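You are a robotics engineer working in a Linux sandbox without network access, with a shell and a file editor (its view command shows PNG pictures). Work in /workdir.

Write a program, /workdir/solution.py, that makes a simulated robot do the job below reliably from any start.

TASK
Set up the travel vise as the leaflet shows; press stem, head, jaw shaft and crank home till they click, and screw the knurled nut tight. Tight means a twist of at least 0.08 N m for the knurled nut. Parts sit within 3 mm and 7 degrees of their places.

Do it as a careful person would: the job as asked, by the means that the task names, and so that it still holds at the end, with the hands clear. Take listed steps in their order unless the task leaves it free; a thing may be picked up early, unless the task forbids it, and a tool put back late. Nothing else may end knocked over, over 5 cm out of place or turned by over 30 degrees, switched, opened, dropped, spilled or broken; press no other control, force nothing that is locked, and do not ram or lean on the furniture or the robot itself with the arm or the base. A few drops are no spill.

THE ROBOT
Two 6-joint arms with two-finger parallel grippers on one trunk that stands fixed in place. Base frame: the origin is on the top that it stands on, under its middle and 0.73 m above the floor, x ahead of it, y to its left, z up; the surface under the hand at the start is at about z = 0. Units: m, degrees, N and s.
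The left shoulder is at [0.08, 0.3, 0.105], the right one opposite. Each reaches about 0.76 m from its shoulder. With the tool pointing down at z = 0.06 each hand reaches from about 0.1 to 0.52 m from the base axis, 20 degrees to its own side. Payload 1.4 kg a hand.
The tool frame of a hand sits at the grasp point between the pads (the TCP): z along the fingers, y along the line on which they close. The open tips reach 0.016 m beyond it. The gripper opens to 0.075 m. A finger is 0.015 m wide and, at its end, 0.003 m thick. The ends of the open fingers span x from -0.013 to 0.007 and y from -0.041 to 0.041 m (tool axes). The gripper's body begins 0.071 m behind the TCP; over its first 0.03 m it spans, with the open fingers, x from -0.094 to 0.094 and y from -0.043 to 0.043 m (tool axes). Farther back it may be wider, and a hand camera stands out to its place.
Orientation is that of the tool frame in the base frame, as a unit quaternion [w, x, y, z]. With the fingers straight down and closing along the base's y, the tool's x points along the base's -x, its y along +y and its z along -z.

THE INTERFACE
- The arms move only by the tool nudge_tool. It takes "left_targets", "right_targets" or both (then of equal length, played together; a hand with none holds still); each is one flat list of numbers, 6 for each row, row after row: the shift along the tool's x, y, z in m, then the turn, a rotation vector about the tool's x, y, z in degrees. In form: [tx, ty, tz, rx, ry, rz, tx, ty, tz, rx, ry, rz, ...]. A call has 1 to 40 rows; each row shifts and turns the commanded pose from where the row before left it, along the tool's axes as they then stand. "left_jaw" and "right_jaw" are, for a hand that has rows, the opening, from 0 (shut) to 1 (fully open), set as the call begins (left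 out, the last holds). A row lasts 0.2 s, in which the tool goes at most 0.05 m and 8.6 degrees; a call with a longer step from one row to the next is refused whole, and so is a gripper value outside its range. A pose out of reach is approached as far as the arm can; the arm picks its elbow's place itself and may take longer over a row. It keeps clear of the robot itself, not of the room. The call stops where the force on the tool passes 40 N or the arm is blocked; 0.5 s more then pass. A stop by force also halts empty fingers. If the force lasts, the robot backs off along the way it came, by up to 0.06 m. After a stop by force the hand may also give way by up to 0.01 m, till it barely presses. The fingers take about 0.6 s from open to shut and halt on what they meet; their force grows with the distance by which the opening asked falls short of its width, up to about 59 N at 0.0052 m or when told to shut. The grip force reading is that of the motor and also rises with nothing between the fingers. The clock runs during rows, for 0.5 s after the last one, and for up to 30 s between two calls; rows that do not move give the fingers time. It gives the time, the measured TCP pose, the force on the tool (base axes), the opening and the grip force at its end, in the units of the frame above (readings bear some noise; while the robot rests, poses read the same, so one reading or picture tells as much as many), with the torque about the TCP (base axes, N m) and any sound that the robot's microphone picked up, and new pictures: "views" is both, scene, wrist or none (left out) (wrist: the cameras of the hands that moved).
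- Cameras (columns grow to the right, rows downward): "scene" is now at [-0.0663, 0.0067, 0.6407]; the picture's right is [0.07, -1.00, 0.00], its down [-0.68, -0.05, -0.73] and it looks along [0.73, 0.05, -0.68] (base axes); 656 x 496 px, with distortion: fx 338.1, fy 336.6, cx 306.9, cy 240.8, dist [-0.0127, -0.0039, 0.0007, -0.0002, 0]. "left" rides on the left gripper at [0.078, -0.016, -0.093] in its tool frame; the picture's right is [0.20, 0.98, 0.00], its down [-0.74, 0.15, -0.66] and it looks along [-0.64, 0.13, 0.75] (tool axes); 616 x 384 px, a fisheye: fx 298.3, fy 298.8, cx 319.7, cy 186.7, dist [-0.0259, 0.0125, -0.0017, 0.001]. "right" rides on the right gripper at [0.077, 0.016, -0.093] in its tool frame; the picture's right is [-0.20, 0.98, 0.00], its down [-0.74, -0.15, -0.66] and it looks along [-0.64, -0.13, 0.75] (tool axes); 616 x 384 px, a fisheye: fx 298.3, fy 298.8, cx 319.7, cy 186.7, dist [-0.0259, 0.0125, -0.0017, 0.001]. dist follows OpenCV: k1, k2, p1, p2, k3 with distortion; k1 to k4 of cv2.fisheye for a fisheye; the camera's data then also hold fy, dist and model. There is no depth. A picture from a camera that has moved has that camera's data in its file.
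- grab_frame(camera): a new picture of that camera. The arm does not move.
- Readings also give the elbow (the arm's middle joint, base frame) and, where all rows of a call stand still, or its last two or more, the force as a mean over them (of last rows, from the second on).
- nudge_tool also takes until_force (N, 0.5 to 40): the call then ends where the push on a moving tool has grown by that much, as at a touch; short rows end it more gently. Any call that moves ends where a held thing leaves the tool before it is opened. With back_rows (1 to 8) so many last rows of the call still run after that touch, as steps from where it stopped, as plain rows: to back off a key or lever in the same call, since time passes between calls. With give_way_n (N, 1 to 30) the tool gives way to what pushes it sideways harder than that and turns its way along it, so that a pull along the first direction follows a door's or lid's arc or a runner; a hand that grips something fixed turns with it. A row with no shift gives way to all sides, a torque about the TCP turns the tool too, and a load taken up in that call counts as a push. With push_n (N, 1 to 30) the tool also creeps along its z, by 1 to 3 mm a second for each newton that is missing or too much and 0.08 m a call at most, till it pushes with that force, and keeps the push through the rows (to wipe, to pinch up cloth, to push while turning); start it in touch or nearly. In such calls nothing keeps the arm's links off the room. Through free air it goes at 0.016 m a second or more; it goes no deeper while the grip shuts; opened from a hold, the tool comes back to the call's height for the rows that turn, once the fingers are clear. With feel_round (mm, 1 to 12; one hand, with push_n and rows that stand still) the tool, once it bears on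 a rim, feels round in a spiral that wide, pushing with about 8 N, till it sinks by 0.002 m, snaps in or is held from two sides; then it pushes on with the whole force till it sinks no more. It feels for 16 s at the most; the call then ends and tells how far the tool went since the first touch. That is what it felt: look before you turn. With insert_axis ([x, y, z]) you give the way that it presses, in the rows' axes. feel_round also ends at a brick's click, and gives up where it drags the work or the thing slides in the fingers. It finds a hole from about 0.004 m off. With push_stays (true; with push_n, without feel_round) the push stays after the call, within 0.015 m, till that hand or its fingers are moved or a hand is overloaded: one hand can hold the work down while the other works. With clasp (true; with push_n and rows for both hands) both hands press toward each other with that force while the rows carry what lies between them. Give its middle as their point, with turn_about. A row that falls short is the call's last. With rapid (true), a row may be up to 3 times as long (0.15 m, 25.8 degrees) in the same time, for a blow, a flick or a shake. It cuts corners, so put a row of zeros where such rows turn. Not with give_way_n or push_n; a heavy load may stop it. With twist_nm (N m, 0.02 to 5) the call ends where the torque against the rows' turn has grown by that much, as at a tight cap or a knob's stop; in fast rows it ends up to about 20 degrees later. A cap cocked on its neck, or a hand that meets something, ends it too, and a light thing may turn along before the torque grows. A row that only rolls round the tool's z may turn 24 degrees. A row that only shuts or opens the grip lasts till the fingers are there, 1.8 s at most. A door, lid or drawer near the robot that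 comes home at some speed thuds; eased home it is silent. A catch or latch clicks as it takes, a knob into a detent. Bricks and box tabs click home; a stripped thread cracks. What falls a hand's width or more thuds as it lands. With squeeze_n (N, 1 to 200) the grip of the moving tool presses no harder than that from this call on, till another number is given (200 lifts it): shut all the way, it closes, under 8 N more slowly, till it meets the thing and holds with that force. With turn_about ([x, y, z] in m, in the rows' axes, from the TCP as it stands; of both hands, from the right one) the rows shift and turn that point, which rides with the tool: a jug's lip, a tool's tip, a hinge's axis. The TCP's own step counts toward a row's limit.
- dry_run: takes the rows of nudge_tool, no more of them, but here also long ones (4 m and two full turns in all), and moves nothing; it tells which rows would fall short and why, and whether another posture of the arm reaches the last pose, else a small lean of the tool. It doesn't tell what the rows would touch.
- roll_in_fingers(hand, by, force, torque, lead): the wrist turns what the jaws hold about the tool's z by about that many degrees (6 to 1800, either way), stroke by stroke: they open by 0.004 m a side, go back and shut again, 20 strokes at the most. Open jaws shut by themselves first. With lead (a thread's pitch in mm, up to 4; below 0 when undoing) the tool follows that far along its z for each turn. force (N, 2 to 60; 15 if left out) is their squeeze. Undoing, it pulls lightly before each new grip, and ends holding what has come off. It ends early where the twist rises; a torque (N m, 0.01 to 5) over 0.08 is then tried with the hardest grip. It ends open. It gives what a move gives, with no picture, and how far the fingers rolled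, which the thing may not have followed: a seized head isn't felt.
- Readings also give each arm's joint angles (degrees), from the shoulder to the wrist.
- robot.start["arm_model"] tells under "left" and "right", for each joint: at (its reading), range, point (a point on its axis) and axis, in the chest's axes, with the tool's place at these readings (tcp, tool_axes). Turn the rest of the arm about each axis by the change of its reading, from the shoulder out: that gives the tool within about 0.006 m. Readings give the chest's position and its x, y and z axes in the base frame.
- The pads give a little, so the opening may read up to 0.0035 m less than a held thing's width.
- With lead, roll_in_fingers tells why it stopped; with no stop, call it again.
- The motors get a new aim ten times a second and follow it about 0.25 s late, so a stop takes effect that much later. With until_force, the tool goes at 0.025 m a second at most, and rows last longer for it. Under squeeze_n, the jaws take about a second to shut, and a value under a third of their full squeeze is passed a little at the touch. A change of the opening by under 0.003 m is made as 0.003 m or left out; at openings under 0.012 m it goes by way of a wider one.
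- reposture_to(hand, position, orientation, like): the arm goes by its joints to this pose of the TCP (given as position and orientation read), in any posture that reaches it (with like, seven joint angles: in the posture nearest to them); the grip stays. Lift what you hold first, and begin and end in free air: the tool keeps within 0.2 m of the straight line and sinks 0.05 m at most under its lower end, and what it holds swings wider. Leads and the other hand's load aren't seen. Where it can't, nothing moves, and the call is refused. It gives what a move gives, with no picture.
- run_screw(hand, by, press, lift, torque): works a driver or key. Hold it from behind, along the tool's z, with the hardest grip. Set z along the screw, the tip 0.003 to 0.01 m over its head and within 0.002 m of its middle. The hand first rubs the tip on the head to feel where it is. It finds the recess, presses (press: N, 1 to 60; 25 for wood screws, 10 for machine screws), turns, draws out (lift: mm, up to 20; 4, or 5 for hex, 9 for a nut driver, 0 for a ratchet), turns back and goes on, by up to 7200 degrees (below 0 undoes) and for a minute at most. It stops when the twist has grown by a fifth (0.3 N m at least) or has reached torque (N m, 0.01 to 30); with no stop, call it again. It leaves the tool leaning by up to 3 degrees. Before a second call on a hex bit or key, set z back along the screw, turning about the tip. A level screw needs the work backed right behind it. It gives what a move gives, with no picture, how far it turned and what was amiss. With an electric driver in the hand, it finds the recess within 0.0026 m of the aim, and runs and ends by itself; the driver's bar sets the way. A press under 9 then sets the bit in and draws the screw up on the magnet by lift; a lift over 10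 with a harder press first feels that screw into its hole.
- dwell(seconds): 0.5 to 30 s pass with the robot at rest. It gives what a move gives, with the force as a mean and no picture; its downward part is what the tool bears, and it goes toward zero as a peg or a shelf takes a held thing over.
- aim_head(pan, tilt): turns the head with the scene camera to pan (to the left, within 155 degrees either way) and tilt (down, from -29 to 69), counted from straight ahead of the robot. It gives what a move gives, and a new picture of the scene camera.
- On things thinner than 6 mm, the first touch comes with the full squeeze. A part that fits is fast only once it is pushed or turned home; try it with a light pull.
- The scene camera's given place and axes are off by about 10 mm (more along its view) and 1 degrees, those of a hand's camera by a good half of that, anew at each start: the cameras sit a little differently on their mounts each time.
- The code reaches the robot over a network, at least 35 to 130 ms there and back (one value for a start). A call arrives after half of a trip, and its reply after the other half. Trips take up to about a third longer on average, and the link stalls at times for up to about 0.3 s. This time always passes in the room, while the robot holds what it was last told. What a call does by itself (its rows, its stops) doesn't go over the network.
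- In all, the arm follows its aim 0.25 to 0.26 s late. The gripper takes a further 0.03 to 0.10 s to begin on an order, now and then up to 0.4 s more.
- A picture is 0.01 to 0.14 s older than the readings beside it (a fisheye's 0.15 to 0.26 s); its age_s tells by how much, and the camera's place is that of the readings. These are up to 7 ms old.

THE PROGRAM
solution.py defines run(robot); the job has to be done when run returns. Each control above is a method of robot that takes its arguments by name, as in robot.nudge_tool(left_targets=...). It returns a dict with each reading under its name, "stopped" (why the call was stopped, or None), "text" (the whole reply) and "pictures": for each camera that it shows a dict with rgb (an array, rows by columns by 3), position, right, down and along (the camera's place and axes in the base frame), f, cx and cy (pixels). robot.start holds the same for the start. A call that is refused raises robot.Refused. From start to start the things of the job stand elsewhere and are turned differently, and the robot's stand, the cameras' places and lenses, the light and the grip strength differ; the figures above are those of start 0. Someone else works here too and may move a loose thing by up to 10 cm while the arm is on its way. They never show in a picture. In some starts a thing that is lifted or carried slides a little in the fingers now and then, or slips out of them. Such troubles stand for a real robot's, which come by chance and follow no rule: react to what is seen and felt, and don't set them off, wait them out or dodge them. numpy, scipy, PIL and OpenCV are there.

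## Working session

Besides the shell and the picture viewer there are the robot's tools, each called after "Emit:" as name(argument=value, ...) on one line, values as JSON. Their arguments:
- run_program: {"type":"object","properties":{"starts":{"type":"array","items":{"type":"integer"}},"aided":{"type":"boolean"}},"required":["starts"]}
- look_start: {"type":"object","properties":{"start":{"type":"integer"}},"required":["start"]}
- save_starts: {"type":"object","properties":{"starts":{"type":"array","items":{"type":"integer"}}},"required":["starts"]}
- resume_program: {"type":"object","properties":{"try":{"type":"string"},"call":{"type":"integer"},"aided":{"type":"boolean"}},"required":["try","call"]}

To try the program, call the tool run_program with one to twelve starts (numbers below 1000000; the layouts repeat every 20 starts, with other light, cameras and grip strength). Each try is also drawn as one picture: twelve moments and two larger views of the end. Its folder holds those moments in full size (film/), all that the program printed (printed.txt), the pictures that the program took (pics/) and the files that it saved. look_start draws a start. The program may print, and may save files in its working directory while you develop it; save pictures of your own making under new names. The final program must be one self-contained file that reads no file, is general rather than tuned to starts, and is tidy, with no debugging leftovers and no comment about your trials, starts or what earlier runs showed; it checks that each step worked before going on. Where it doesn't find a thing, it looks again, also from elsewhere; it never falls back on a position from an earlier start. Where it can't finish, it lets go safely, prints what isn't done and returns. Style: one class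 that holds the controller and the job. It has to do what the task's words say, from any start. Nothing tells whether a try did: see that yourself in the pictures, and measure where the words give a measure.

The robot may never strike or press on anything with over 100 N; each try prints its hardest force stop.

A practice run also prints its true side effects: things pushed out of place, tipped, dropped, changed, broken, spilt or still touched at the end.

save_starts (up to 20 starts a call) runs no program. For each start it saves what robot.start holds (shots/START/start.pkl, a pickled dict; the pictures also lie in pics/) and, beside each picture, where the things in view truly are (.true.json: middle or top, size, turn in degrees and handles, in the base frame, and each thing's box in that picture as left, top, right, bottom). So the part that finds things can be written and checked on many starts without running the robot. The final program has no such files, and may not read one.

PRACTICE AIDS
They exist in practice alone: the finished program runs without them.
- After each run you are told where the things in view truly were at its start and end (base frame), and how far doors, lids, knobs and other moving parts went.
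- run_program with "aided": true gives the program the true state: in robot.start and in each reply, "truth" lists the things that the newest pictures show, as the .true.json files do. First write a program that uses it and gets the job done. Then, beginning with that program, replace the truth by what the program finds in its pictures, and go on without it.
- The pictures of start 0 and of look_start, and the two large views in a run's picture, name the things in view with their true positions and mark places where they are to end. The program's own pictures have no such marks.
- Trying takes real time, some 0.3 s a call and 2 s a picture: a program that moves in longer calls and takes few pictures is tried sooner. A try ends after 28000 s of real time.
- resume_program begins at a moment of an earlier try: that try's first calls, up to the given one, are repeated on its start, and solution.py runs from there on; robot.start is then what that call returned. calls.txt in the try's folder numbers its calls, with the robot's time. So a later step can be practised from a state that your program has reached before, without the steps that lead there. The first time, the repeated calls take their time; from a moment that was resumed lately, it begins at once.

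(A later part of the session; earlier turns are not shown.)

```bash
cd /workdir; cat src/a_geom.py src/b_models.py src/f_grips.py
```

```text
"""Sets up the travel vise as its leaflet shows.

Every part has a model of convex solids. The models are fitted to the edges and colours of the pictures, and
one Kalman filter holds the parts' poses together with the errors of the joints and of the cameras' mounts.
Grips and paths are planned against the same models. Lengths are in metres; the models are given in mm.
"""
import itertools
import re
from types import SimpleNamespace as Record

import cv2
import numpy as np
from scipy.spatial import ConvexHull
from scipy.spatial.distance import cdist
from scipy.spatial.transform import Rotation

MM = 0.001
DEG = np.pi / 180
X, Y, Z = np.eye(3)


# ---------------------------------------------------------------- poses

def unit(v):
    return v / (np.linalg.norm(v, axis=-1, keepdims=True) + 1e-12)


def pose(rotation=np.eye(3), position=(0, 0, 0)):
    m = np.eye(4)
    m[:3, :3], m[:3, 3] = rotation, position
    return m


def shift(vector):
    return pose(position=vector)


def turn(axis, degrees):
    return pose(cv2.Rodrigues(np.asarray(axis, float) * degrees * DEG)[0])


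def inverse(m):
    return pose(m[:3, :3].T, -m[:3, :3].T @ m[:3, 3])


def carry(m, points):
    return points @ m[:3, :3].T + m[:3, 3]


def from_twist(twist):
    """The pose of a twist: a rotation vector, then a shift."""
    return pose(cv2.Rodrigues(np.array(twist[:3], float))[0], twist[3:])


def to_twist(m):
    return np.r_[Rotation.from_matrix(m[:3, :3]).as_rotvec(), m[:3, 3]]


def skew(v):
    return np.array([[0, -v[2], v[1]], [v[2], 0, -v[0]], [-v[1], v[0], 0.0]])


def adjoint(m):
    """Takes a small twist from the frame m into the frame in which m is given."""
    a = np.zeros((6, 6))
    a[:3, :3] = a[3:, 3:] = m[:3, :3]
    a[3:, :3] = skew(m[:3, 3]) @ m[:3, :3]
    return a


def spread(degrees, millimetres):
    """The covariance of a twist."""
    return np.diag(np.r_[np.ones(3) * degrees * DEG, np.ones(3) * millimetres * MM] ** 2)


def gap(a, b):
    """How far two poses are apart, in metres and degrees."""
    twist = to_twist(inverse(a) @ b)
    return np.linalg.norm(twist[3:]), np.linalg.norm(twist[:3]) / DEG


def heading(m):
    return np.arctan2(m[1, 0], m[0, 0]) / DEG


# ---------------------------------------------------------------- models

COLOURS = DARK, BRASS, RED, BLUE, STEEL, WHITE, BROWN = range(7)


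def solid(points, colour):
    """The convex hull of points (mm), with its faces and edges."""
    points = np.asarray(points, float) * MM
    hull = ConvexHull(points)
    normals = hull.equations[:, :3]
    edges = []
    for i, corners in enumerate(hull.simplices):
        for k, j in enumerate(hull.neighbors[i]):
            if j > i and normals[i] @ normals[j] < 0.9995:
                edges.append((*points[np.delete(corners, k)], normals[i], normals[j]))
    _, first = np.unique(np.round(hull.equations, 5) + 0.0, axis=0, return_index=True)
    corners = points[hull.vertices]
    middle = (corners.min(0) + corners.max(0)) / 2
    return Record(planes=hull.equations[first], corners=corners, edges=edges, colour=colour, middle=middle,
                  radius=np.linalg.norm(corners - middle, axis=1).max(),
                  triangles=points[hull.simplices], normals=normals)


def box(xs, ys, zs, colour):
    return solid(list(itertools.product(xs, ys, zs)), colour)


def ring(axis, at, radius, centre=(0, 0, 0), sides=28):
    """The corners (mm) of a circle about a coordinate axis; of a square, if it has four sides."""
    angles = (np.arange(sides) + 0.5) * 2 * np.pi / sides
    radius = radius * (np.sqrt(2) if sides == 4 else 1.003)
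    flat = np.c_[np.full(sides, at), radius * np.cos(angles), radius * np.sin(angles)]
    return np.roll(flat, int(np.argmax(axis)), axis=1) + centre


def turned(axis, profile, colour, centre=(0, 0, 0), sides=28):
    """A solid of revolution from (place along the axis, radius) pairs."""
    return solid(np.vstack([ring(axis, at, radius, centre, sides) for at, radius in profile]), colour)


def model(solids, holes=()):
    """Points along the edges and on the faces of a thing. A hole is its rim, its outward normal and its colour."""
    rows = []

    def add_edge(a, b, left, right, colour, kind):
        length = np.linalg.norm(b - a)
        count = int(np.ceil(length / np.clip(length / 14, 1.3 * MM, 6 * MM)))
        for t in (np.arange(count) + 0.5) / count:
            rows.append(np.r_[a + t * (b - a), (b - a) / length, left, right, length / count, colour, kind])

    for s in solids:
        for a, b, left, right in s.edges:
            add_edge(a, b, left, right, s.colour, left @ right < 0.8)
    for rim, normal, colour in holes:
        for a, b in zip(rim * MM, np.roll(rim, 1, axis=0) * MM):
            add_edge(a, b, normal, normal, colour, 2)
    edges = np.array(rows)
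    edges = edges[depth_in(solids, edges[:, :3]) < 0.1 * MM]
    triangles = np.vstack([s.triangles for s in solids])
    area = np.linalg.norm(np.cross(triangles[:, 1] - triangles[:, 0], triangles[:, 2] - triangles[:, 0]), axis=1)
    random = np.random.default_rng(0)
    chosen = np.searchsorted(np.cumsum(area), (np.arange(500) + 0.5) / 500 * area.sum())
    spots = np.einsum('nk,nkd->nd', random.dirichlet([1.5] * 3, len(chosen)), triangles[chosen])
    normals = np.vstack([s.normals for s in solids])[chosen]
    colours = np.concatenate([np.full(len(s.triangles), s.colour) for s in solids])[chosen]
    bare = depth_in(solids, spots + 0.3 * MM * normals) < 0
    for rim, normal, _ in holes:
        bare &= np.linalg.norm(spots - rim.mean(0) * MM, axis=1) > np.linalg.norm(rim[0] - rim.mean(0)) * MM
    corners = np.vstack([s.corners for s in solids])
    middle = (corners.min(0) + corners.max(0)) / 2
    return Record(solids=solids, points=edges[:, :3], tangents=edges[:, 3:6], left=edges[:, 6:9],
                  right=edges[:, 9:12], lengths=edges[:, 12], colours=edges[:, 13].astype(int),
                  kinds=edges[:, 14].astype(int), spots=spots[bare], spot_normals=normals[bare],
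                  spot_colours=colours[bare], corners=corners, middle=middle,
                  radius=np.linalg.norm(corners - middle, axis=1).max())


def depth_in(solids, points):
    """How deep points lie in the solids; negative outside."""
    return np.max([-(points @ s.planes[:, :3].T + s.planes[:, 3]).max(-1) for s in solids], axis=0)


def blocked(solids, eye, points, grow=-0.15 * MM):
    """Which of the lines from the eye to the points pass through a solid."""
    hit = np.zeros(len(points), bool)
    rays = points - eye
    lengths = np.linalg.norm(rays, axis=1)
    for s in solids:
        along = np.clip(rays @ (s.middle - eye) / lengths ** 2, 0, 1)
        near = np.nonzero(~hit & (np.linalg.norm(eye + along[:, None] * rays - s.middle, axis=1)
                                  < s.radius + abs(grow)))[0]
        if len(near):
            rate = rays[near] @ s.planes[:, :3].T + 1e-12
            t = (grow - s.planes[:, :3] @ eye - s.planes[:, 3]) / rate
            enter, leave = np.where(rate < 0, t, 0).max(1), np.where(rate > 0, t, 1).min(1)
            hit[near] = np.maximum(enter, 0) < np.minimum(leave, 1)
    return hit


def collar(colour):
    return turned(Z, [(0, 11), (13, 11)], colour, sides=4)


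def bar(start, end, colour):
    """The arm of a collar between two points (x, y)."""
    start, end = np.array(start, float), np.array(end, float)
    side = unit(end - start)[::-1] * [4, -4]
    return solid([(*(p + k * side), z) for p in (start, end) for k in (1, -1) for z in (0, 4)], colour)


def wire(start, end):
    return solid(np.vstack([ring(Z, p[2], 1.5, (p[0], p[1], 0), 6) for p in (start, end)]), STEEL)


def square_hole(at, normal, colour):
    return ring(Z, at, 5.3, sides=4), normal, colour


MODELS = {
    'pedestal': model([box((-30, 100), (-45, 45), (0, 8.5), DARK), turned(Z, [(8.5, 15.3), (32, 13)], DARK)],
                      [square_hole(32, Z, DARK)]),
    'stem': model([turned(Z, [(0, 3.8), (2, 5), (86, 5)], STEEL, sides=4),
                   turned(Z, [(86, 5), (94, 5)], RED, sides=4),
                   turned(Z, [(94, 5), (110, 5), (112, 3.8)], STEEL, sides=4)]),
    'sleeve': model([turned(Z, [(0, 10.1), (0.9, 11), (35.1, 11), (36, 10.1)], BRASS)],
                    [square_hole(36, Z, BRASS), square_hole(0, -Z, BRASS)]),
    'rest': model([collar(RED), bar((11, 0), (138, 0), RED), wire((135, 0, 4), (135, 0, 33.5)),
                   wire((135, 0, 33.5), (135, 11, 44)), wire((135, 0, 33.5), (135, -11, 44))],
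                  [square_hole(13, Z, RED), square_hole(0, -Z, RED)]),
    'screen': model([collar(BLUE), bar((8, 4.1), (95, 46.2), BLUE), box((62, 122), (44.5, 48.1), (0, 65.2), WHITE)],
                    [square_hole(13, Z, BLUE), square_hole(0, -Z, BLUE)]),
    'head': model([solid([(x, a * y, b * z) for x in (-19, 19) for y, z in ((11, 6.7), (6.7, 10.3))
                          for a in (1, -1) for b in (1, -1)], DARK),
                   box((-10.9, 10.9), (-10.9, 10.9), (-27.8, -10.3), DARK), turned(X, [(-22, 9.7), (-19, 9.7)], BRASS),
                   turned(Z, [(10.3, 2.5), (17.6, 2.5)], STEEL, sides=14)],
                  [(ring(X, 19, 5.1), X, DARK), (ring(X, -22, 5.1), -X, BRASS), square_hole(-27.8, -Z, DARK)]),
    'shaft': model([turned(X, [(-51.3, 3.8), (-48.5, 4.9), (0, 4.9)], STEEL), turned(X, [(0, 9), (6.8, 9)], STEEL),
                    turned(X, [(6.8, 7), (27.8, 7)], STEEL), turned(X, [(27.8, 9), (41.5, 9)], BRASS),
                    turned(X, [(41.5, 5.6), (54, 5), (69.7, 1.5)], DARK)]),
    'crank': model([turned(X, [(-13.8, 10), (0, 10)], BRASS), box((-5.8, 0), (-5, 5), (-37.8, -8), BRASS),
                    turned(X, [(-23.8, 6), (-5.8, 6)], BROWN, centre=(0, 0, -32))], [(ring(X, 0, 5), X, BRASS)]),
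    'nut': model([turned(Z, [(0, 9), (13.7, 9)], BRASS)], [(ring(Z, 0, 3), -Z, BRASS)]),
    'holder': model([box((-23, 23), (-16, 16), (-4, -2), WHITE), box((-11, 11), (-11, 11), (-2, 16), WHITE)]),
    'cradle': model([box((-45, 43.5), (-14, 14), (-24, -21), WHITE), box((-38, -32), (-8.3, 8.3), (-21, 0), WHITE),
                     box((32, 38), (-12.4, 12.4), (-21, 0), WHITE)]),
    'leaflet': model([solid([(x, y, z) for y in (-210, 210) for x, z in ((0, 1), (134, 265), (137, 263), (3, 0))],
                            WHITE)]),
}


def finger(side):
    """The finger on one side of the tool's y axis, with its pad at y = 0."""
    def section(z, far, inner, outer):
        return [(x, side * y, z) for x in (7.3, far) for y in (inner, outer)]
    knuckle, root = section(-9.6, -27.1, 0.9, 7.4), section(-45, -60.2, 3.4, 21.8)
    return [solid(section(16, -3.2, 0.1, 2.8) + section(11.2, -8.5, 0.1, 3.7) + knuckle, DARK),
            solid(knuckle + root, DARK), solid(root + section(-53, -76, 3.4, 25) + section(-61.2, -90, 3.4, 25), DARK)]


def open_fingers(opening):
    """A model of both fingers with only those edges that stand free against the room."""
    shape = model([solid((s.corners + side * Y * opening / 2) / MM, DARK) for side in (1, -1) for s in finger(side)[:2]])
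    shape.kinds[:] = 0
    shape.lengths[shape.points[:, 2] < -44.5 * MM] = 0
    return shape


def links(side):
    """The solids of an arm, for each frame of its chain."""
    return {0: [turned(Z, [(0, 48), (145, 55)], DARK, sides=8)],
            1: [box((-38, 38), (-40, 40), (0, 300), WHITE)],
            2: [box((-95, 40), (-55, 55), (-40, 80), DARK), box((-90, -30), (-32, 32), (80, 275), WHITE)],
            3: [box((-88, 30), (-36, 36), (-32, 32), DARK), box((-88, -35), (-32, 32), (32, 104), DARK)],
            6: [box((-94, 9), (-46, 46), (-88, -61), DARK),
                turned(Z, [(-196, 32), (-88, 32)], DARK, centre=(-44, 0, 0), sides=8),
                box((58, 96), (16 * side - 18, 16 * side + 18), (-118, -75), DARK),
                box((-15, 60), (16 * side - 16, 16 * side + 16), (-125, -103), DARK)]}


FINGERS = {side: finger(side) for side in (1, -1)}
LINKS = {'left': links(-1), 'right': links(1)}
MAST = [turned(Z, [(0, 62), (25, 62)], DARK, sides=8),
        solid(np.vstack([ring(Z, 0, 32, sides=4), ring(Z, 520, 30, (-100, 0, 0), 4)]), DARK)]


# ---------------------------------------------------------------- grips and fits

PAD = np.array([0, 0, 9]) * MM
WIDEST = 0.075
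LEANS = {'crank': 40, 'nut': 30, 'rest': 20, 'screen': 20, 'sleeve': 20, 'head': 10}
WEIGHTS = {'pedestal': 7.5, 'stem': 0.8, 'sleeve': 0.8, 'shaft': 0.8}


def balls(solids, slacks):
    """Balls (centre, radius) that cover the solids and stand out from each by its slack (mm) at most."""
    found = []
    for s, slack in zip(solids, np.broadcast_to(slacks, len(solids)) * MM):
        low, high = s.corners.min(0), s.corners.max(0)
        step = max(slack, (np.prod(high - low) / 2500) ** (1 / 3))
        grid = np.array(list(itertools.product(*(np.linspace(a, b, int((b - a) / step) + 3) for a, b in zip(low, high)))))
        points = np.vstack([grid[depth_in([s], grid) > -1e-6], s.corners])
        radii = depth_in([s], points) + slack
        covers = cdist(points, points) <= radii[:, None]
        bare = np.ones(len(points), bool)
        while bare.any():
            best = np.argmax(covers[:, bare].sum(1))
            found.append(np.r_[points[best], radii[best]])
            bare &= ~covers[best]
    return np.array(found)


FINGER_BALLS = balls(FINGERS[1], [2, 5, 8])
LINK_BALLS = {hand: {k: balls(solids, 9 if k == 6 else 16) for k, solids in LINKS[hand].items()} for hand in LINKS}
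HULLS = {name: MODELS[name].corners[ConvexHull(MODELS[name].corners).vertices] for name in LOOKS}
LOAD_BALLS = {name: balls(MODELS[name].solids, 7 if name == 'pedestal' else 3) for name in LOOKS}


def hand_balls(hand, opening):
    finger_balls = FINGER_BALLS + [0, opening / 2, 0, 0]
    return np.vstack([LINK_BALLS[hand][6], finger_balls, finger_balls * [1, -1, 1, 1]])


def distance_to(solids, place, spheres, reach=0.06):
    """The least distance between solids and each of a stack of sets of balls, up to a reach."""
    centres, radii = carry(inverse(place), spheres[..., :3]), spheres[..., 3]
    least = np.full(radii.shape, reach)
    for s in solids:
        outside = np.maximum(s.corners.min(0) - centres, centres - s.corners.max(0))
        near = outside.max(-1) < radii + reach
        apart = np.maximum(np.linalg.norm(np.maximum(outside[near], 0), axis=1) - 1e-9, -depth_in([s], centres[near]))
        least[near] = np.minimum(least[near], apart - radii[near])
    return least.min(-1)


def grips(name, *pinches, shallow=0):
    """The tool's poses in a part's frame for pinches: a point (mm), the directions across, the width, a cost."""
    found = []
    face = np.array([(x, 0, z) for z in np.arange(-10, 16.5, 2) for x in np.linspace(7, max(0.88 * z - 18.4, -28), 9)])
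    face[:, 0] = np.minimum(face[:, 0], 7) * MM
    face[:, 2] *= MM
    for point, directions, width, cost in pinches:
        for across, sign, angle in itertools.product(directions, (1, -1), range(0, 360, 10)):
            start = Rotation.align_vectors([sign * across, Z if abs(across[2]) < 0.9 else X], [Y, Z], [1e3, 1])[0]
            tool = pose(start.as_matrix(), np.array(point) * MM) @ turn(Y, angle) @ shift(-PAD - shallow * MM * Z)
            pads = carry(tool, np.vstack([face + k * Y * width * MM / 2 for k in (1, -1)]))
            found.append((tool, width * MM, cost, depth_in(MODELS[name].solids, pads).max() < 0.6 * MM))
    poses, widths, costs, fitting = map(np.array, zip(*found))
    return Record(poses=poses[fitting], widths=widths[fitting], costs=costs[fitting])


def around(axis, first, angles):
    return [turn(axis, angle)[:3, :3] @ first for angle in angles]


LEVEL = around(Z, X, range(0, 180, 15))
GRIPS = {
    'pedestal': grips('pedestal', ((0, 0, 19), (X,), 30, 0), ((0, 0, 19), around(Z, X, (-10, 10)), 30, 0.5)),
    'stem': grips('stem', ((0, 0, 68), (X, Y), 10, 0), ((0, 0, 98), (X, Y), 10, 0.5)),
    'sleeve': grips('sleeve', ((0, 0, 22), LEVEL, 22, 0)),
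    'rest': grips('rest', ((0, 0, 10.5), (Y,), 22, 0), ((0, 0, 14), (X,), 22, 2)),
    'screen': grips('screen', ((0, 0, 10.5), (Y,), 22, 0), ((0, 0, 14), (X,), 22, 2), ((85, 46.3, 52), (Y,), 3.6, 2)),
    'head': grips('head', ((0, 0, -1), (Y,), 22, 0), ((-1.5, 0, 0), (X,), 41, 0.5), shallow=1.5),
    'shaft': grips('shaft', *(((17, 0, 0) + 3.5 * up, (np.cross(up, X),), 14, 0) for up in around(X, Z, range(-30, 31, 15))),
                   ((34.6, 0, 0), (Y,), 18, 0.5)),
    'crank': grips('crank', ((-8, 0, 0), (Y,), 20, 0), ((-6.9, 0, 0), (X,), 13.8, 1),
                   *(((-6.5, 1.3 * k, -13.9), (unit(Z - 0.125 * k * Y),), 47.8, 1) for k in (1, -1)), shallow=2.5),
    'nut': grips('nut', ((0, 0, 11), LEVEL, 18, 0)),
}


def fit_on(parent, seat, way, travel, mouth, clicks=False, turns=1):
    """Where (mm) a part sits on another, the way and the travel by which it gets there, the point of it that meets
    the other first, whether it clicks, and in how many turns about its way it may sit."""
    return Record(parent=parent, seats=[shift(np.array(seat) * MM) @ turn(way, k * 360 / turns) for k in range(turns)],
                  way=way, travel=travel * MM, mouth=np.array(mouth) * MM, clicks=clicks)


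FITS = {
    'stem': fit_on('pedestal', (0, 0, 10), -Z, 22, (0, 0, 0), True, 4),
    'sleeve': fit_on('pedestal', (0, 0, 32), -Z, 90, (0, 0, 0), False, 4),
    'rest': fit_on('pedestal', (0, 0, 68.5), -Z, 53.5, (0, 0, 0)),
    'screen': fit_on('pedestal', (0, 0, 82), -Z, 40, (0, 0, 0)),
    'head': fit_on('pedestal', (0, 0, 134), -Z, 15.8, (0, 0, -27.8), True),
    'shaft': fit_on('head', (19, 0, 0), -X, 51.3, (-51.3, 0, 0), True, 24),
    'crank': fit_on('head', (-22, 0, 0), X, 10.3, (0, 0, 0), True),
    'nut': fit_on('head', (0, 0, 10.3), -Z, 7.3, (0, 0, 0), False, 12),
}
BRACING = {'shaft': Record(hand='left', part='head', lean=15), 'crank': Record(hand='right', part='shaft', lean=55)}
STROKE = 90
```

```bash
cd /workdir; cat src/c_vision.py src/d_arm.py src/e_find.py
```

```text
# ---------------------------------------------------------------- pictures

ORIENTATIONS = 8
BLURS = (1.0, 2.2, 4.5, 9.0)


def view_of(picture):
    """A picture with its lens, the camera's pose as it is read, and its edges."""
    rgb = picture['rgb'].astype(np.float32)
    axes = Rotation.from_matrix(np.array([picture['right'], picture['down'], picture['along']]).T).as_matrix()
    plain = cv2.morphologyEx(cv2.GaussianBlur(rgb, (0, 0), 0.7), cv2.MORPH_OPEN, np.ones((3, 3), np.uint8))
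    return Record(rgb=rgb, read=pose(axes, picture['position']), focal=np.array([picture['f'], picture['fy']]),
                  centre=np.array([picture['cx'], picture['cy']]), dist=np.array(picture['dist']),
                  fisheye=picture['model'] == 'fisheye', size=np.array(rgb.shape[1::-1]), maps={},
                  slopes=[cv2.Sobel(plain, -1, dx, 1 - dx, scale=0.125) for dx in (1, 0)],
                  light=cv2.GaussianBlur(plain.mean(2), (0, 0), 2) + 40)


def project(view, points):
    """The pixels of points in the camera's frame."""
    k = view.dist
    radial = np.hypot(points[..., 0], points[..., 1]) + 1e-12
    if view.fisheye:
        angle = np.arctan2(radial, points[..., 2])
        flat = points[..., :2] * (angle * np.polyval([k[3], k[2], k[1], k[0], 1], angle ** 2) / radial)[..., None]
    else:
        flat = points[..., :2] / np.maximum(points[..., 2:], radial[..., None] / 2)
        square = (flat ** 2).sum(-1, keepdims=True)
        lean = k[3:1:-1]
        flat = flat * (np.polyval([k[4], k[1], k[0], 1], square) + 2 * (flat @ lean)[..., None]) + square * lean
    return flat * view.focal + view.centre


def rays_of(view, pixels):
    """The directions, in the camera's frame, in which pixels look."""
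    def direction(flat):
        radial = np.linalg.norm(flat, axis=-1, keepdims=True) + 1e-9
        angle = radial if view.fisheye else np.arctan(radial)
        return np.concatenate([flat / radial * np.sin(angle), np.cos(angle)], axis=-1)
    flat = (pixels - view.centre) / view.focal
    for _ in range(4):
        flat = flat + (pixels - project(view, direction(flat))) / view.focal
    return direction(flat)


def in_picture(view, points):
    pixels = project(view, points)
    return ((pixels > 4) & (pixels < view.size - 5)).all(-1) & (unit(points)[..., 2] > 0.55)


def sample(image, pixels):
    grid = pixels.astype(np.float32).reshape(len(pixels), -1, 2)
    values = cv2.remap(image, grid, None, cv2.INTER_LINEAR, borderMode=cv2.BORDER_REPLICATE)
    return values.reshape(pixels.shape[:-1] + image.shape[2:])


def ramp(values, zero, one):
    return np.clip((values - zero) / (one - zero), 0, 1)


def colour_maps(view):
    """For each colour of the models, how well each pixel fits it."""
    smooth = np.log(cv2.GaussianBlur(view.rgb, (0, 0), 0.8) + 6)
    red, blue = smooth[..., 0] - smooth[..., 1], smooth[..., 2] - smooth[..., 1]
    level = smooth.mean(2)
    level = level - np.percentile(level[::4, ::4], 70)
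    grey = ramp(np.hypot(red, blue), 0.38, 0.22)
    return np.array([grey * ramp(level, -0.2, -0.45),
                     ramp(-blue - red, 0.12, 0.28) * ramp(red, -0.15, -0.05) * ramp(red + 0.4 * blue, 0.35, 0.2),
                     ramp(red + 0.7 * blue, 0.25, 0.45),
                     ramp(blue - red, 0.45, 0.7) * ramp(blue, 0.15, 0.3),
                     grey * ramp(level, -0.9, -0.4),
                     grey * ramp(level, -0.4, -0.1),
                     ramp(red, 0.15, 0.25) * ramp(red, 0.8, 0.6)])


def edge_evidence(across, along, light):
    """How much the slopes across and along a line speak for an edge there, from 0 to 1."""
    strength = np.maximum(across - along, 0) / light ** 2
    return strength / (strength + 0.04 ** 2)


def maps_of(view, level):
    """Edge evidence by orientation, and the colour maps, both widened for a search at this level."""
    if level not in view.maps:
        if level == 0:
            gx, gy = view.slopes
            xx, xy, yy = ((a * b).sum(2) for a, b in ((gx, gx), (gx, gy), (gy, gy)))
            edges = []
            for angle in np.arange(ORIENTATIONS) * np.pi / ORIENTATIONS:
                c, s = np.float32(np.cos(angle)), np.float32(np.sin(angle))
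                across = c * c * xx + 2 * c * s * xy + s * s * yy
                edges.append(edge_evidence(across, 2 * (xx + yy - across), view.light))
            view.maps[0] = np.concatenate([edges, colour_maps(view)]).astype(np.float32)
        else:
            size = 2 * int(BLURS[level] * 0.5) + 1
            view.maps[level] = np.array([
                cv2.GaussianBlur(cv2.dilate(m, np.ones((size, size), np.uint8)) if i < ORIENTATIONS else m,
                                 (0, 0), BLURS[level] * 0.5) for i, m in enumerate(maps_of(view, 0))])
    return view.maps[level]


def pixel_motion(view, place, points):
    """The pixels of a thing's points, and how they move with a twist of the thing."""
    seen = carry(place, points)
    pixels = project(view, seen)
    by_shift = np.stack([(project(view, seen + 1e-5 * place[:3, i]) - pixels) / 1e-5 for i in range(3)], -1)
    return pixels, np.concatenate([np.cross(points[:, None], by_shift), by_shift], -1)


def screen_of(solids, place, margin):
    """Solids at a place in the camera's frame, as something that hides what lies behind it."""
    middles = carry(place, np.array([s.middle for s in solids]))
    sines = (np.array([s.radius for s in solids]) + margin) / np.linalg.norm(middles, axis=1)
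    return Record(solids=solids, back=inverse(place), margin=margin, toward=unit(middles),
                  cosines=np.where(sines < 1, np.sqrt(np.abs(1 - sines ** 2)), -1))


def hidden(points, others):
    """Which points in the camera's frame lie behind one of the screens."""
    hit, rays = np.zeros(len(points), bool), unit(points)
    for other in others:
        ahead = (rays @ other.toward.T > other.cosines).any(0)
        if ahead.any():
            hit |= blocked(itertools.compress(other.solids, ahead), other.back[:3, 3], carry(other.back, points),
                           other.margin)
    return hit


def outline(view, shape, place, others=()):
    """The edges and face spots of a thing that the camera sees, and their share of all that face it."""
    eye = inverse(place)[:3, 3]

    toward = unit(eye - shape.points)
    left, right = (toward * shape.left).sum(1), (toward * shape.right).sum(1)
    rim = left * right <= 0
    index = np.nonzero(rim | ((shape.kinds > 0) & (np.minimum(left, right) > 0.15)))[0]
    facing = (unit(eye - shape.spots) * shape.spot_normals).sum(1)
    spots = np.nonzero(facing > 0.2)[0]
    both = np.vstack([shape.points[index], shape.spots[spots]])
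    bare = ~blocked(shape.solids, eye, both)
    visible = bare & in_picture(view, carry(place, both)) & ~hidden(carry(place, both), others)
    index, spots = index[visible[:len(index)]], spots[visible[len(index):]]
    points = shape.points[index]
    pixels, motion = pixel_motion(view, place, points)
    tangents = np.einsum('nij,nj->ni', motion[:, :, 3:], shape.tangents[index])
    lengths = np.linalg.norm(tangents, axis=1) * shape.lengths[index]
    normals = unit(tangents[:, ::-1] * [1, -1])
    outward = unit(np.cross(toward[index], shape.tangents[index]))
    outward *= np.sign((outward * (shape.left + shape.right)[index]).sum(1, keepdims=True) + 1e-9)
    normals *= np.sign(np.einsum('ni,nij,nj->n', normals, motion[:, :, 3:], outward))[:, None]
    beside = points + outward * np.linalg.norm(eye - points, axis=1, keepdims=True) * 2 / view.focal[0]
    outer = rim[index] & ~blocked(shape.solids, eye, eye + 3 * (beside - eye), 0)
    return Record(points=points, pixels=pixels, motion=motion, normals=normals, lengths=lengths, outer=outer,
                  weights=lengths * np.where(outer | (shape.kinds[index] == 2), 1, 0.35), index=index,
                  colours=shape.colours[index], spots=shape.spots[spots], spot_colours=shape.spot_colours[spots],
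                  spot_weights=facing[spots], share=visible.sum() / max(bare.sum(), 1))


def probes(view, seen, place, count):
    """Where to read the maps to score a fit: pixels, their motion, the maps' numbers and weights."""
    def spaced(weights, number):
        return np.searchsorted(np.cumsum(weights), (np.arange(number) + 0.5) / number * weights.sum())
    e = spaced(seen.weights, count)
    angle = np.arctan2(seen.normals[e, 1], seen.normals[e, 0])
    groups = [(seen.pixels[e], seen.motion[e], np.rint(angle / np.pi * ORIENTATIONS).astype(int) % ORIENTATIONS, 0.6)]
    if len(seen.spots):
        shares = np.bincount(seen.spot_colours, seen.spot_weights)[seen.spot_colours]
        s = spaced(seen.spot_weights / np.sqrt(shares), count // 2)
        groups.append((*pixel_motion(view, place, seen.spots[s]), ORIENTATIONS + seen.spot_colours[s], 0.4))
    distinct = seen.lengths * (seen.outer & (seen.colours < STEEL))
    if distinct.any():
        o = spaced(distinct, count // 2)
        groups.append((seen.pixels[o] + 3.5 * seen.normals[o], seen.motion[o], ORIENTATIONS + seen.colours[o], -0.2))
    pixels, motion, layers = (np.concatenate([g[i] for g in groups]) for i in range(3))
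    return pixels, motion, layers, np.concatenate([np.full(len(g[0]), g[3] / len(g[0])) for g in groups])


def scores(view, level, probe, twists):
    pixels, motion, layers, weights = probe
    moved = (twists @ motion.reshape(-1, 6).T).astype(np.float32) + (pixels.ravel() + 0.5).astype(np.float32)
    u, v = (np.clip(moved[:, i::2].astype(np.int32), 0, view.size[i] - 1) for i in range(2))
    return maps_of(view, level).ravel()[(layers * view.size[1] + v) * view.size[0] + u] @ weights


def search(view, shape, place, covariance, others=(), particles=1200):
    """The best scoring twist within the covariance, by a swarm that narrows from coarse to fine."""
    seen = outline(view, shape, place, others)
    if seen.lengths.sum() < 15:
        return np.zeros(6), -1.0
    probe = probes(view, seen, place, 100)
    random = np.random.default_rng(0)
    root = np.linalg.cholesky(covariance)
    effect = probe[1].reshape(-1, 6) @ root
    gains, axes = np.linalg.eigh(effect.T @ effect / len(effect))
    first = min(np.searchsorted(BLURS, np.sqrt(gains[-1]) / 3), len(BLURS) - 1)
    swarm = random.normal(size=(2 * particles, 6)) * 1.2
    swarm[0] = 0
    for level in [first] + [k for k in range(first, -1, -1) for _ in range(2)]:
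        value = scores(view, level, probe, swarm @ root.T) - 0.004 * (swarm ** 2).sum(1)
        best = swarm[np.argsort(-value)[:particles // 20]]
        steps = random.normal(size=(particles, 6)) / np.sqrt(3 + np.abs(gains) / (0.6 * BLURS[level]) ** 2) @ axes.T
        swarm = np.vstack([best, best[random.integers(len(best), size=particles)] + steps])
    return root @ best[0], value.max()


def refine(view, shape, prior, covariance, twist, others=()):
    """Fits the edges to a fraction of a pixel. Gives the pose, its information matrix and its score."""
    stiffness = np.zeros((7, 7))
    stiffness[:6, :6], stiffness[6, 6] = np.linalg.inv(covariance), 1 / 0.3 ** 2
    place, swell = prior @ from_twist(twist), 0.0
    for reach in (3.5, 2.5, 2.0, 1.5):
        seen = outline(view, shape, place, others)
        if seen.lengths.sum() < 15:
            return None
        offsets = np.arange(-reach - 0.5, reach + 0.6, 0.5)
        line = seen.pixels[:, None] + offsets[:, None] * seen.normals[:, None]
        gx, gy = (sample(g, line) for g in view.slopes)
        across = ((gx * seen.normals[:, :1, None] + gy * seen.normals[:, 1:, None]) ** 2).sum(2)
        along = (gx ** 2 + gy ** 2).sum(2) - across
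        slope = np.sqrt(across)
        peaks = (slope[:, 1:-1] >= slope[:, :-2]) & (slope[:, 1:-1] > slope[:, 2:])
        peak = 1 + np.argmax(peaks * slope[:, 1:-1] * np.exp(-(offsets[1:-1] / reach) ** 2), axis=1)
        n = np.arange(len(peak))
        before, top, after = (slope[n, peak + i] for i in (-1, 0, 1))
        found = offsets[peak] + np.clip(0.25 * (after - before) / np.maximum(2 * top - before - after, 1e-6), -0.5, 0.5)
        trust = peaks.any(1) * edge_evidence(across[n, peak], 2 * along[n, peak], sample(view.light, seen.pixels))
        rows = np.c_[np.einsum('ni,nij->nj', seen.normals, seen.motion), seen.outer]
        weights = trust * seen.weights / max(6, seen.weights.sum() / 50) / 0.35 ** 2
        state = np.r_[to_twist(inverse(prior) @ place), 0]
        step = np.r_[np.zeros(6), swell]
        for _ in range(4):
            robust = weights / (1 + ((found - rows @ step) / (0.35 * reach)) ** 2) ** 2
            information = rows.T @ (rows * robust[:, None])
            step = np.linalg.solve(information + stiffness, rows.T @ (robust * found) - stiffness @ state)
        pull = rows.T @ (robust * (found - rows @ step))
        place, swell = place @ from_twist(step[:6]), step[6]
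    share = information[:6, 6] / (information[6, 6] + stiffness[6, 6])
    misses = found - rows @ step
    matched = trust * np.exp(-(misses / 1.2) ** 2)
    colour = scores(view, 0, probes(view, seen, place, 160), step[None, :6])[0]
    return Record(place=place, information=information[:6, :6] - np.outer(share, information[6, :6]), pull=pull[:6],
                  edges=matched @ seen.weights / seen.weights.sum(), score=colour, length=seen.weights.sum(),
                  seen=seen, misses=misses, trust=trust)


def match(view, shape, prior, covariance, others=(), particles=600):
    """Searches and refines; a weak fit that lies far from the prior is searched once more from there."""
    fit = refine(view, shape, prior, covariance, search(view, shape, prior, covariance, others, particles)[0], others)
    if 0.4 < quality(fit) < 0.78 and np.greater(gap(prior, fit.place), (2 * MM, 2)).any():
        twist = search(view, shape, fit.place, covariance / 3, others, particles)[0]
        twist = to_twist(inverse(prior) @ fit.place @ from_twist(twist))
        fit = max(fit, refine(view, shape, prior, covariance, twist, others), key=quality)
    return fit


def quality(fit):
    return -1.0 if fit is None else (fit.edges + fit.score) / 2


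# ---------------------------------------------------------------- arms

HANDS = ('left', 'right')
JOINTS = [0, 1, 3, 4, 5, 6]
SHOULDER, UPPER_ARM, FOREARM, WRIST = np.array([(20, 0, 105.1), (0, 0, 264), (-60, 0, 245), (0, 0, 73.9)]) * MM
TIP = np.array([44.1, 0, 166.4]) * MM
STIFFNESS = np.array([80, 80, 80, 10, 10, 10.0])


def rotations(axis, angles):
    k = skew(axis)
    angles = np.asarray(angles)[..., None, None]
    return np.eye(3) + np.sin(angles) * k + (1 - np.cos(angles)) * (k @ k)


def chain(base, q):
    """The frames of the six joints and of the tool. The angles may be stacked."""
    frames = np.zeros(q.shape[:-1] + (7, 4, 4))
    rotation, position = np.eye(3), base
    links = zip((0 * X, SHOULDER, UPPER_ARM, FOREARM, WRIST, 0 * X), (Z, Y, Y, Y, X, Z))
    for i, (link, axis) in enumerate(links):
        position = position + rotation @ link
        rotation = rotation @ rotations(axis, q[..., i] - (i == 4) * np.pi / 2)
        frames[..., i, :3, :3], frames[..., i, :3, 3] = rotation, position
    frames[..., 6, :3, :3], frames[..., 6, :3, 3] = rotation, position + rotation @ TIP
    frames[..., 3, 3] = 1
    return frames


def tool_at(base, q):
    return chain(base, q)[..., 6, :, :]


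def angles_for(base, tool):
    """The joint angles that bring the tool to a pose; the elbow is straight where that is too far away."""
    wrist = tool[..., :3, 3] - tool[..., :3, :3] @ TIP - base
    swing = np.arctan2(wrist[..., 1], wrist[..., 0])
    r = rotations(Z, -swing) @ tool[..., :3, :3]
    pitch = np.arctan2(r[..., 0, 2], r[..., 2, 2]) % (2 * np.pi)
    out = np.hypot(wrist[..., 0], wrist[..., 1]) - SHOULDER[0] - WRIST[2] * np.sin(pitch)
    up = wrist[..., 2] - SHOULDER[2] - WRIST[2] * np.cos(pitch)
    a, b = UPPER_ARM[2], np.linalg.norm(FOREARM)
    bend = np.arccos(np.clip((out ** 2 + up ** 2 - a * a - b * b) / (2 * a * b), -1, 1))
    shoulder = np.arctan2(out, up) - np.arctan2(b * np.sin(bend), a + b * np.cos(bend))
    elbow = bend - np.arctan2(FOREARM[0], FOREARM[2])
    return np.stack([swing, shoulder, elbow, pitch - shoulder - elbow, np.arccos(np.clip(r[..., 1, 2], -1, 1)),
                     np.arctan2(r[..., 1, 0], r[..., 1, 1])], -1)


def jacobian(base, q):
    """The twist of the tool in the base frame for each joint."""
    frames = chain(base, q)[:6]
    axes = np.array([frame[:3, :3] @ axis for frame, axis in zip(frames, (Z, Y, Y, Y, X, Z))])
    return np.c_[axes, np.cross(frames[:, :3, 3], axes)].T


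def other_hand(hand):
    return HANDS[hand == 'left']


# ---------------------------------------------------------------- finding things

REGION = np.array([[0.07, -0.62], [0.68, 0.52]])


def resting(name, up):
    """A thing's model, and its pose when it rests on the table with this direction up."""
    rotation = Rotation.align_vectors([Z], [unit(np.array(up, float))])[0].as_matrix()
    return Record(shape=MODELS[name], pose=pose(rotation, -Z * (MODELS[name].corners @ rotation[2]).min()), stand=None)


def standing(name, stand):
    """The same for a thing in its stand."""
    return Record(shape=model(MODELS[name].solids + MODELS[stand].solids), pose=resting(stand, Z).pose, stand=stand)


def looks(colour, anchor, area, period, stances, knocked=()):
    """How a thing shows: a colour, a point (mm) that has it, the least area (mm2) of it there, the turn after which
    it looks the same, the ways in which it is laid out, and the ways in which it may lie after a fall."""
    return Record(colour=colour, anchor=np.array(anchor) * MM, area=area, period=period, stances=stances,
                  knocked=list(knocked))


LOOKS = {
    'pedestal': looks(DARK, (35, 0, 8), 900, 360, [resting('pedestal', Z)]),
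    'screen': looks(BLUE, (0, 0, 9), 100, 360, [resting('screen', Z)],
                    [resting('screen', (0.3, -0.9, -0.3)), resting('screen', (-0.45, 0.6, -0.65))]),
    'rest': looks(RED, (0, 0, 9), 100, 360, [resting('rest', Z)],
                  [resting('rest', (0.05, k, 0.15)) for k in (1, -1)] + [resting('rest', (0.24, 0, -1))]),
    'shaft': looks(BRASS, (35, 0, 0), 40, 360, [standing('shaft', 'cradle')], [resting('shaft', Z)]),
    'stem': looks(RED, (0, 0, 90), 10, 360, [standing('stem', 'holder')], [resting('stem', X)]),
    'head': looks(DARK, (0, 0, -5), 200, 360, [resting('head', up) for up in (Y, -Y, Z)],
                  [resting('head', up) for up in (X, -X)]),
    'crank': looks(BRASS, (-7, 0, 0), 50, 360, [resting('crank', up) for up in ((0, 1, 0.125), (0, -1, 0.125), -X)],
                   [resting('crank', (1, 0, -0.45))]),
    'sleeve': looks(BRASS, (0, 0, 18), 100, 90, [resting('sleeve', Z)], [resting('sleeve', X)]),
    'nut': looks(BRASS, (0, 0, 7), 40, 1, [resting('nut', Z)], [resting('nut', X), resting('nut', -Z)]),
}


def table_spread(world, anchor, degrees, millimetres, lean=1.5):
    """The covariance of a thing that may turn about a point and slide on the table."""
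    to_own = adjoint(shift(anchor) @ pose(world[:3, :3].T))
    return to_own @ spread([lean, lean, degrees], [millimetres, millimetres, lean]) @ to_own.T


def detect(view, camera, look, stances, others, wanted, tries=7):
    """Looks for a thing wherever its colour shows, at the places on the table that are wanted. Gives the fits,
    best first; their worth is lowered where the patch of colour reaches beyond the thing."""
    mask = maps_of(view, 0)[ORIENTATIONS + look.colour] > 0.3
    every = mask.sum() // 15000 + 1
    patches = cv2.connectedComponents(mask.astype(np.uint8))[1][mask][::every]
    rays = rays_of(view, np.argwhere(mask)[::every, ::-1].astype(float))
    keep = np.nonzero(in_picture(view, rays) & (rays @ camera[2, :3] < -0.2))[0]
    height = max(carry(stance.pose, look.anchor)[2] for stance in stances)
    keep = keep[~hidden(rays[keep] * ((height - camera[2, 3]) / (rays[keep] @ camera[2, :3]))[:, None], others)]
    rays, patches = rays[keep], patches[keep]
    back, guesses = inverse(camera), []
    for stance in stances:
        anchor = carry(stance.pose, look.anchor)
        points = carry(camera, rays * ((anchor[2] - camera[2, 3]) / (rays @ camera[2, :3]))[:, None])
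        points = points[wanted(points[:, :2])]
        cells, member = np.unique(np.floor(points[:, :2] / max(0.04, 0.12 * camera[2, 3])), axis=0, return_inverse=True)
        period = look.period if stance.pose[2, 2] > 0.9 else 360
        for cell in range(len(cells)):
            spots = points[member.ravel() == cell]
            middle = spots.mean(0)
            distance = np.linalg.norm(middle - camera[:3, 3])
            if len(spots) * every * (distance / view.focal[0]) ** 2 < look.area * MM ** 2:
                continue
            moves = np.array([np.r_[0, 0, k * DEG, spot - middle] for k in (-5, 0, 5)
                              for spot in spots[::len(spots) // 80 + 1]])
            for yaw in range(0, period, 15):
                world = shift(middle) @ turn(Z, yaw) @ shift(-anchor) @ stance.pose
                seen = outline(view, stance.shape, back @ world)
                if seen.share > 0.5 and seen.lengths.sum() > 15:
                    twists = moves @ adjoint(inverse(world) @ shift(middle)).T
                    value = scores(view, 1 if distance > 0.3 else 2, probes(view, seen, back @ world, 50), twists)
                    guesses.append((value.max(), stance, world @ from_twist(twists[value.argmax()])))
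    fits, taken = [], []
    for _, stance, world in sorted(guesses, key=lambda guess: -guess[0]):
        near = [other for other in taken if gap(other @ shift(look.anchor), world @ shift(look.anchor))[0] < 0.02]
        if len(near) > tries / 2 or any(gap(other, world)[1] < 20 for other in near):
            continue
        taken.append(world)
        covariance = table_spread(world, look.anchor, 7, 4)
        twist, _ = search(view, stance.shape, back @ world, covariance, others, particles=400)
        fit = refine(view, stance.shape, back @ world, covariance, twist, others)
        if fit is not None and fit.seen.share > 0.5:
            inside = hidden(2 * rays, [screen_of(stance.shape.solids, fit.place, 1.5 * fit.place[2, 3] / view.focal[0])])
            touched = np.isin(patches, patches[inside])
            fit.world, fit.stance = camera @ fit.place, stance
            shadowy = view.fisheye and look.colour == DARK
            fit.worth = quality(fit) - (0.1 if shadowy else 0.3) * (1 - inside.sum() / max(touched.sum(), 1))
            fits.append(fit)
        if len(taken) == tries:
            break
    return sorted(fits, key=lambda fit: -fit.worth)


def in_region(points):
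    return ((points > REGION[0]) & (points < REGION[1])).all(-1)


def find_leaflets(view, camera, others):
    """The poses of the boards that stand behind the parts."""
    back, shape, fits = inverse(camera), MODELS['leaflet'], []
    for x, y in itertools.product((0.47, 0.55, 0.63), np.arange(-0.4, 0.7, 0.07)):
        covariance = spread([0.7, 0.7, 2], [30, 25, 4])
        twist, value = search(view, shape, back @ shift([x, y, 0]), covariance, others, particles=300)
        if value > 0.5:
            fit = refine(view, shape, back @ shift([x, y, 0]), covariance, twist, others)
            if quality(fit) > 0.6 and fit.seen.share > 0.4:
                fits.append(fit)
    found = []
    for fit in sorted(fits, key=lambda fit: -quality(fit)):
        if all(gap(fit.place, other.place)[0] > 0.42 for other in found):
            found.append(fit)
    return found
```

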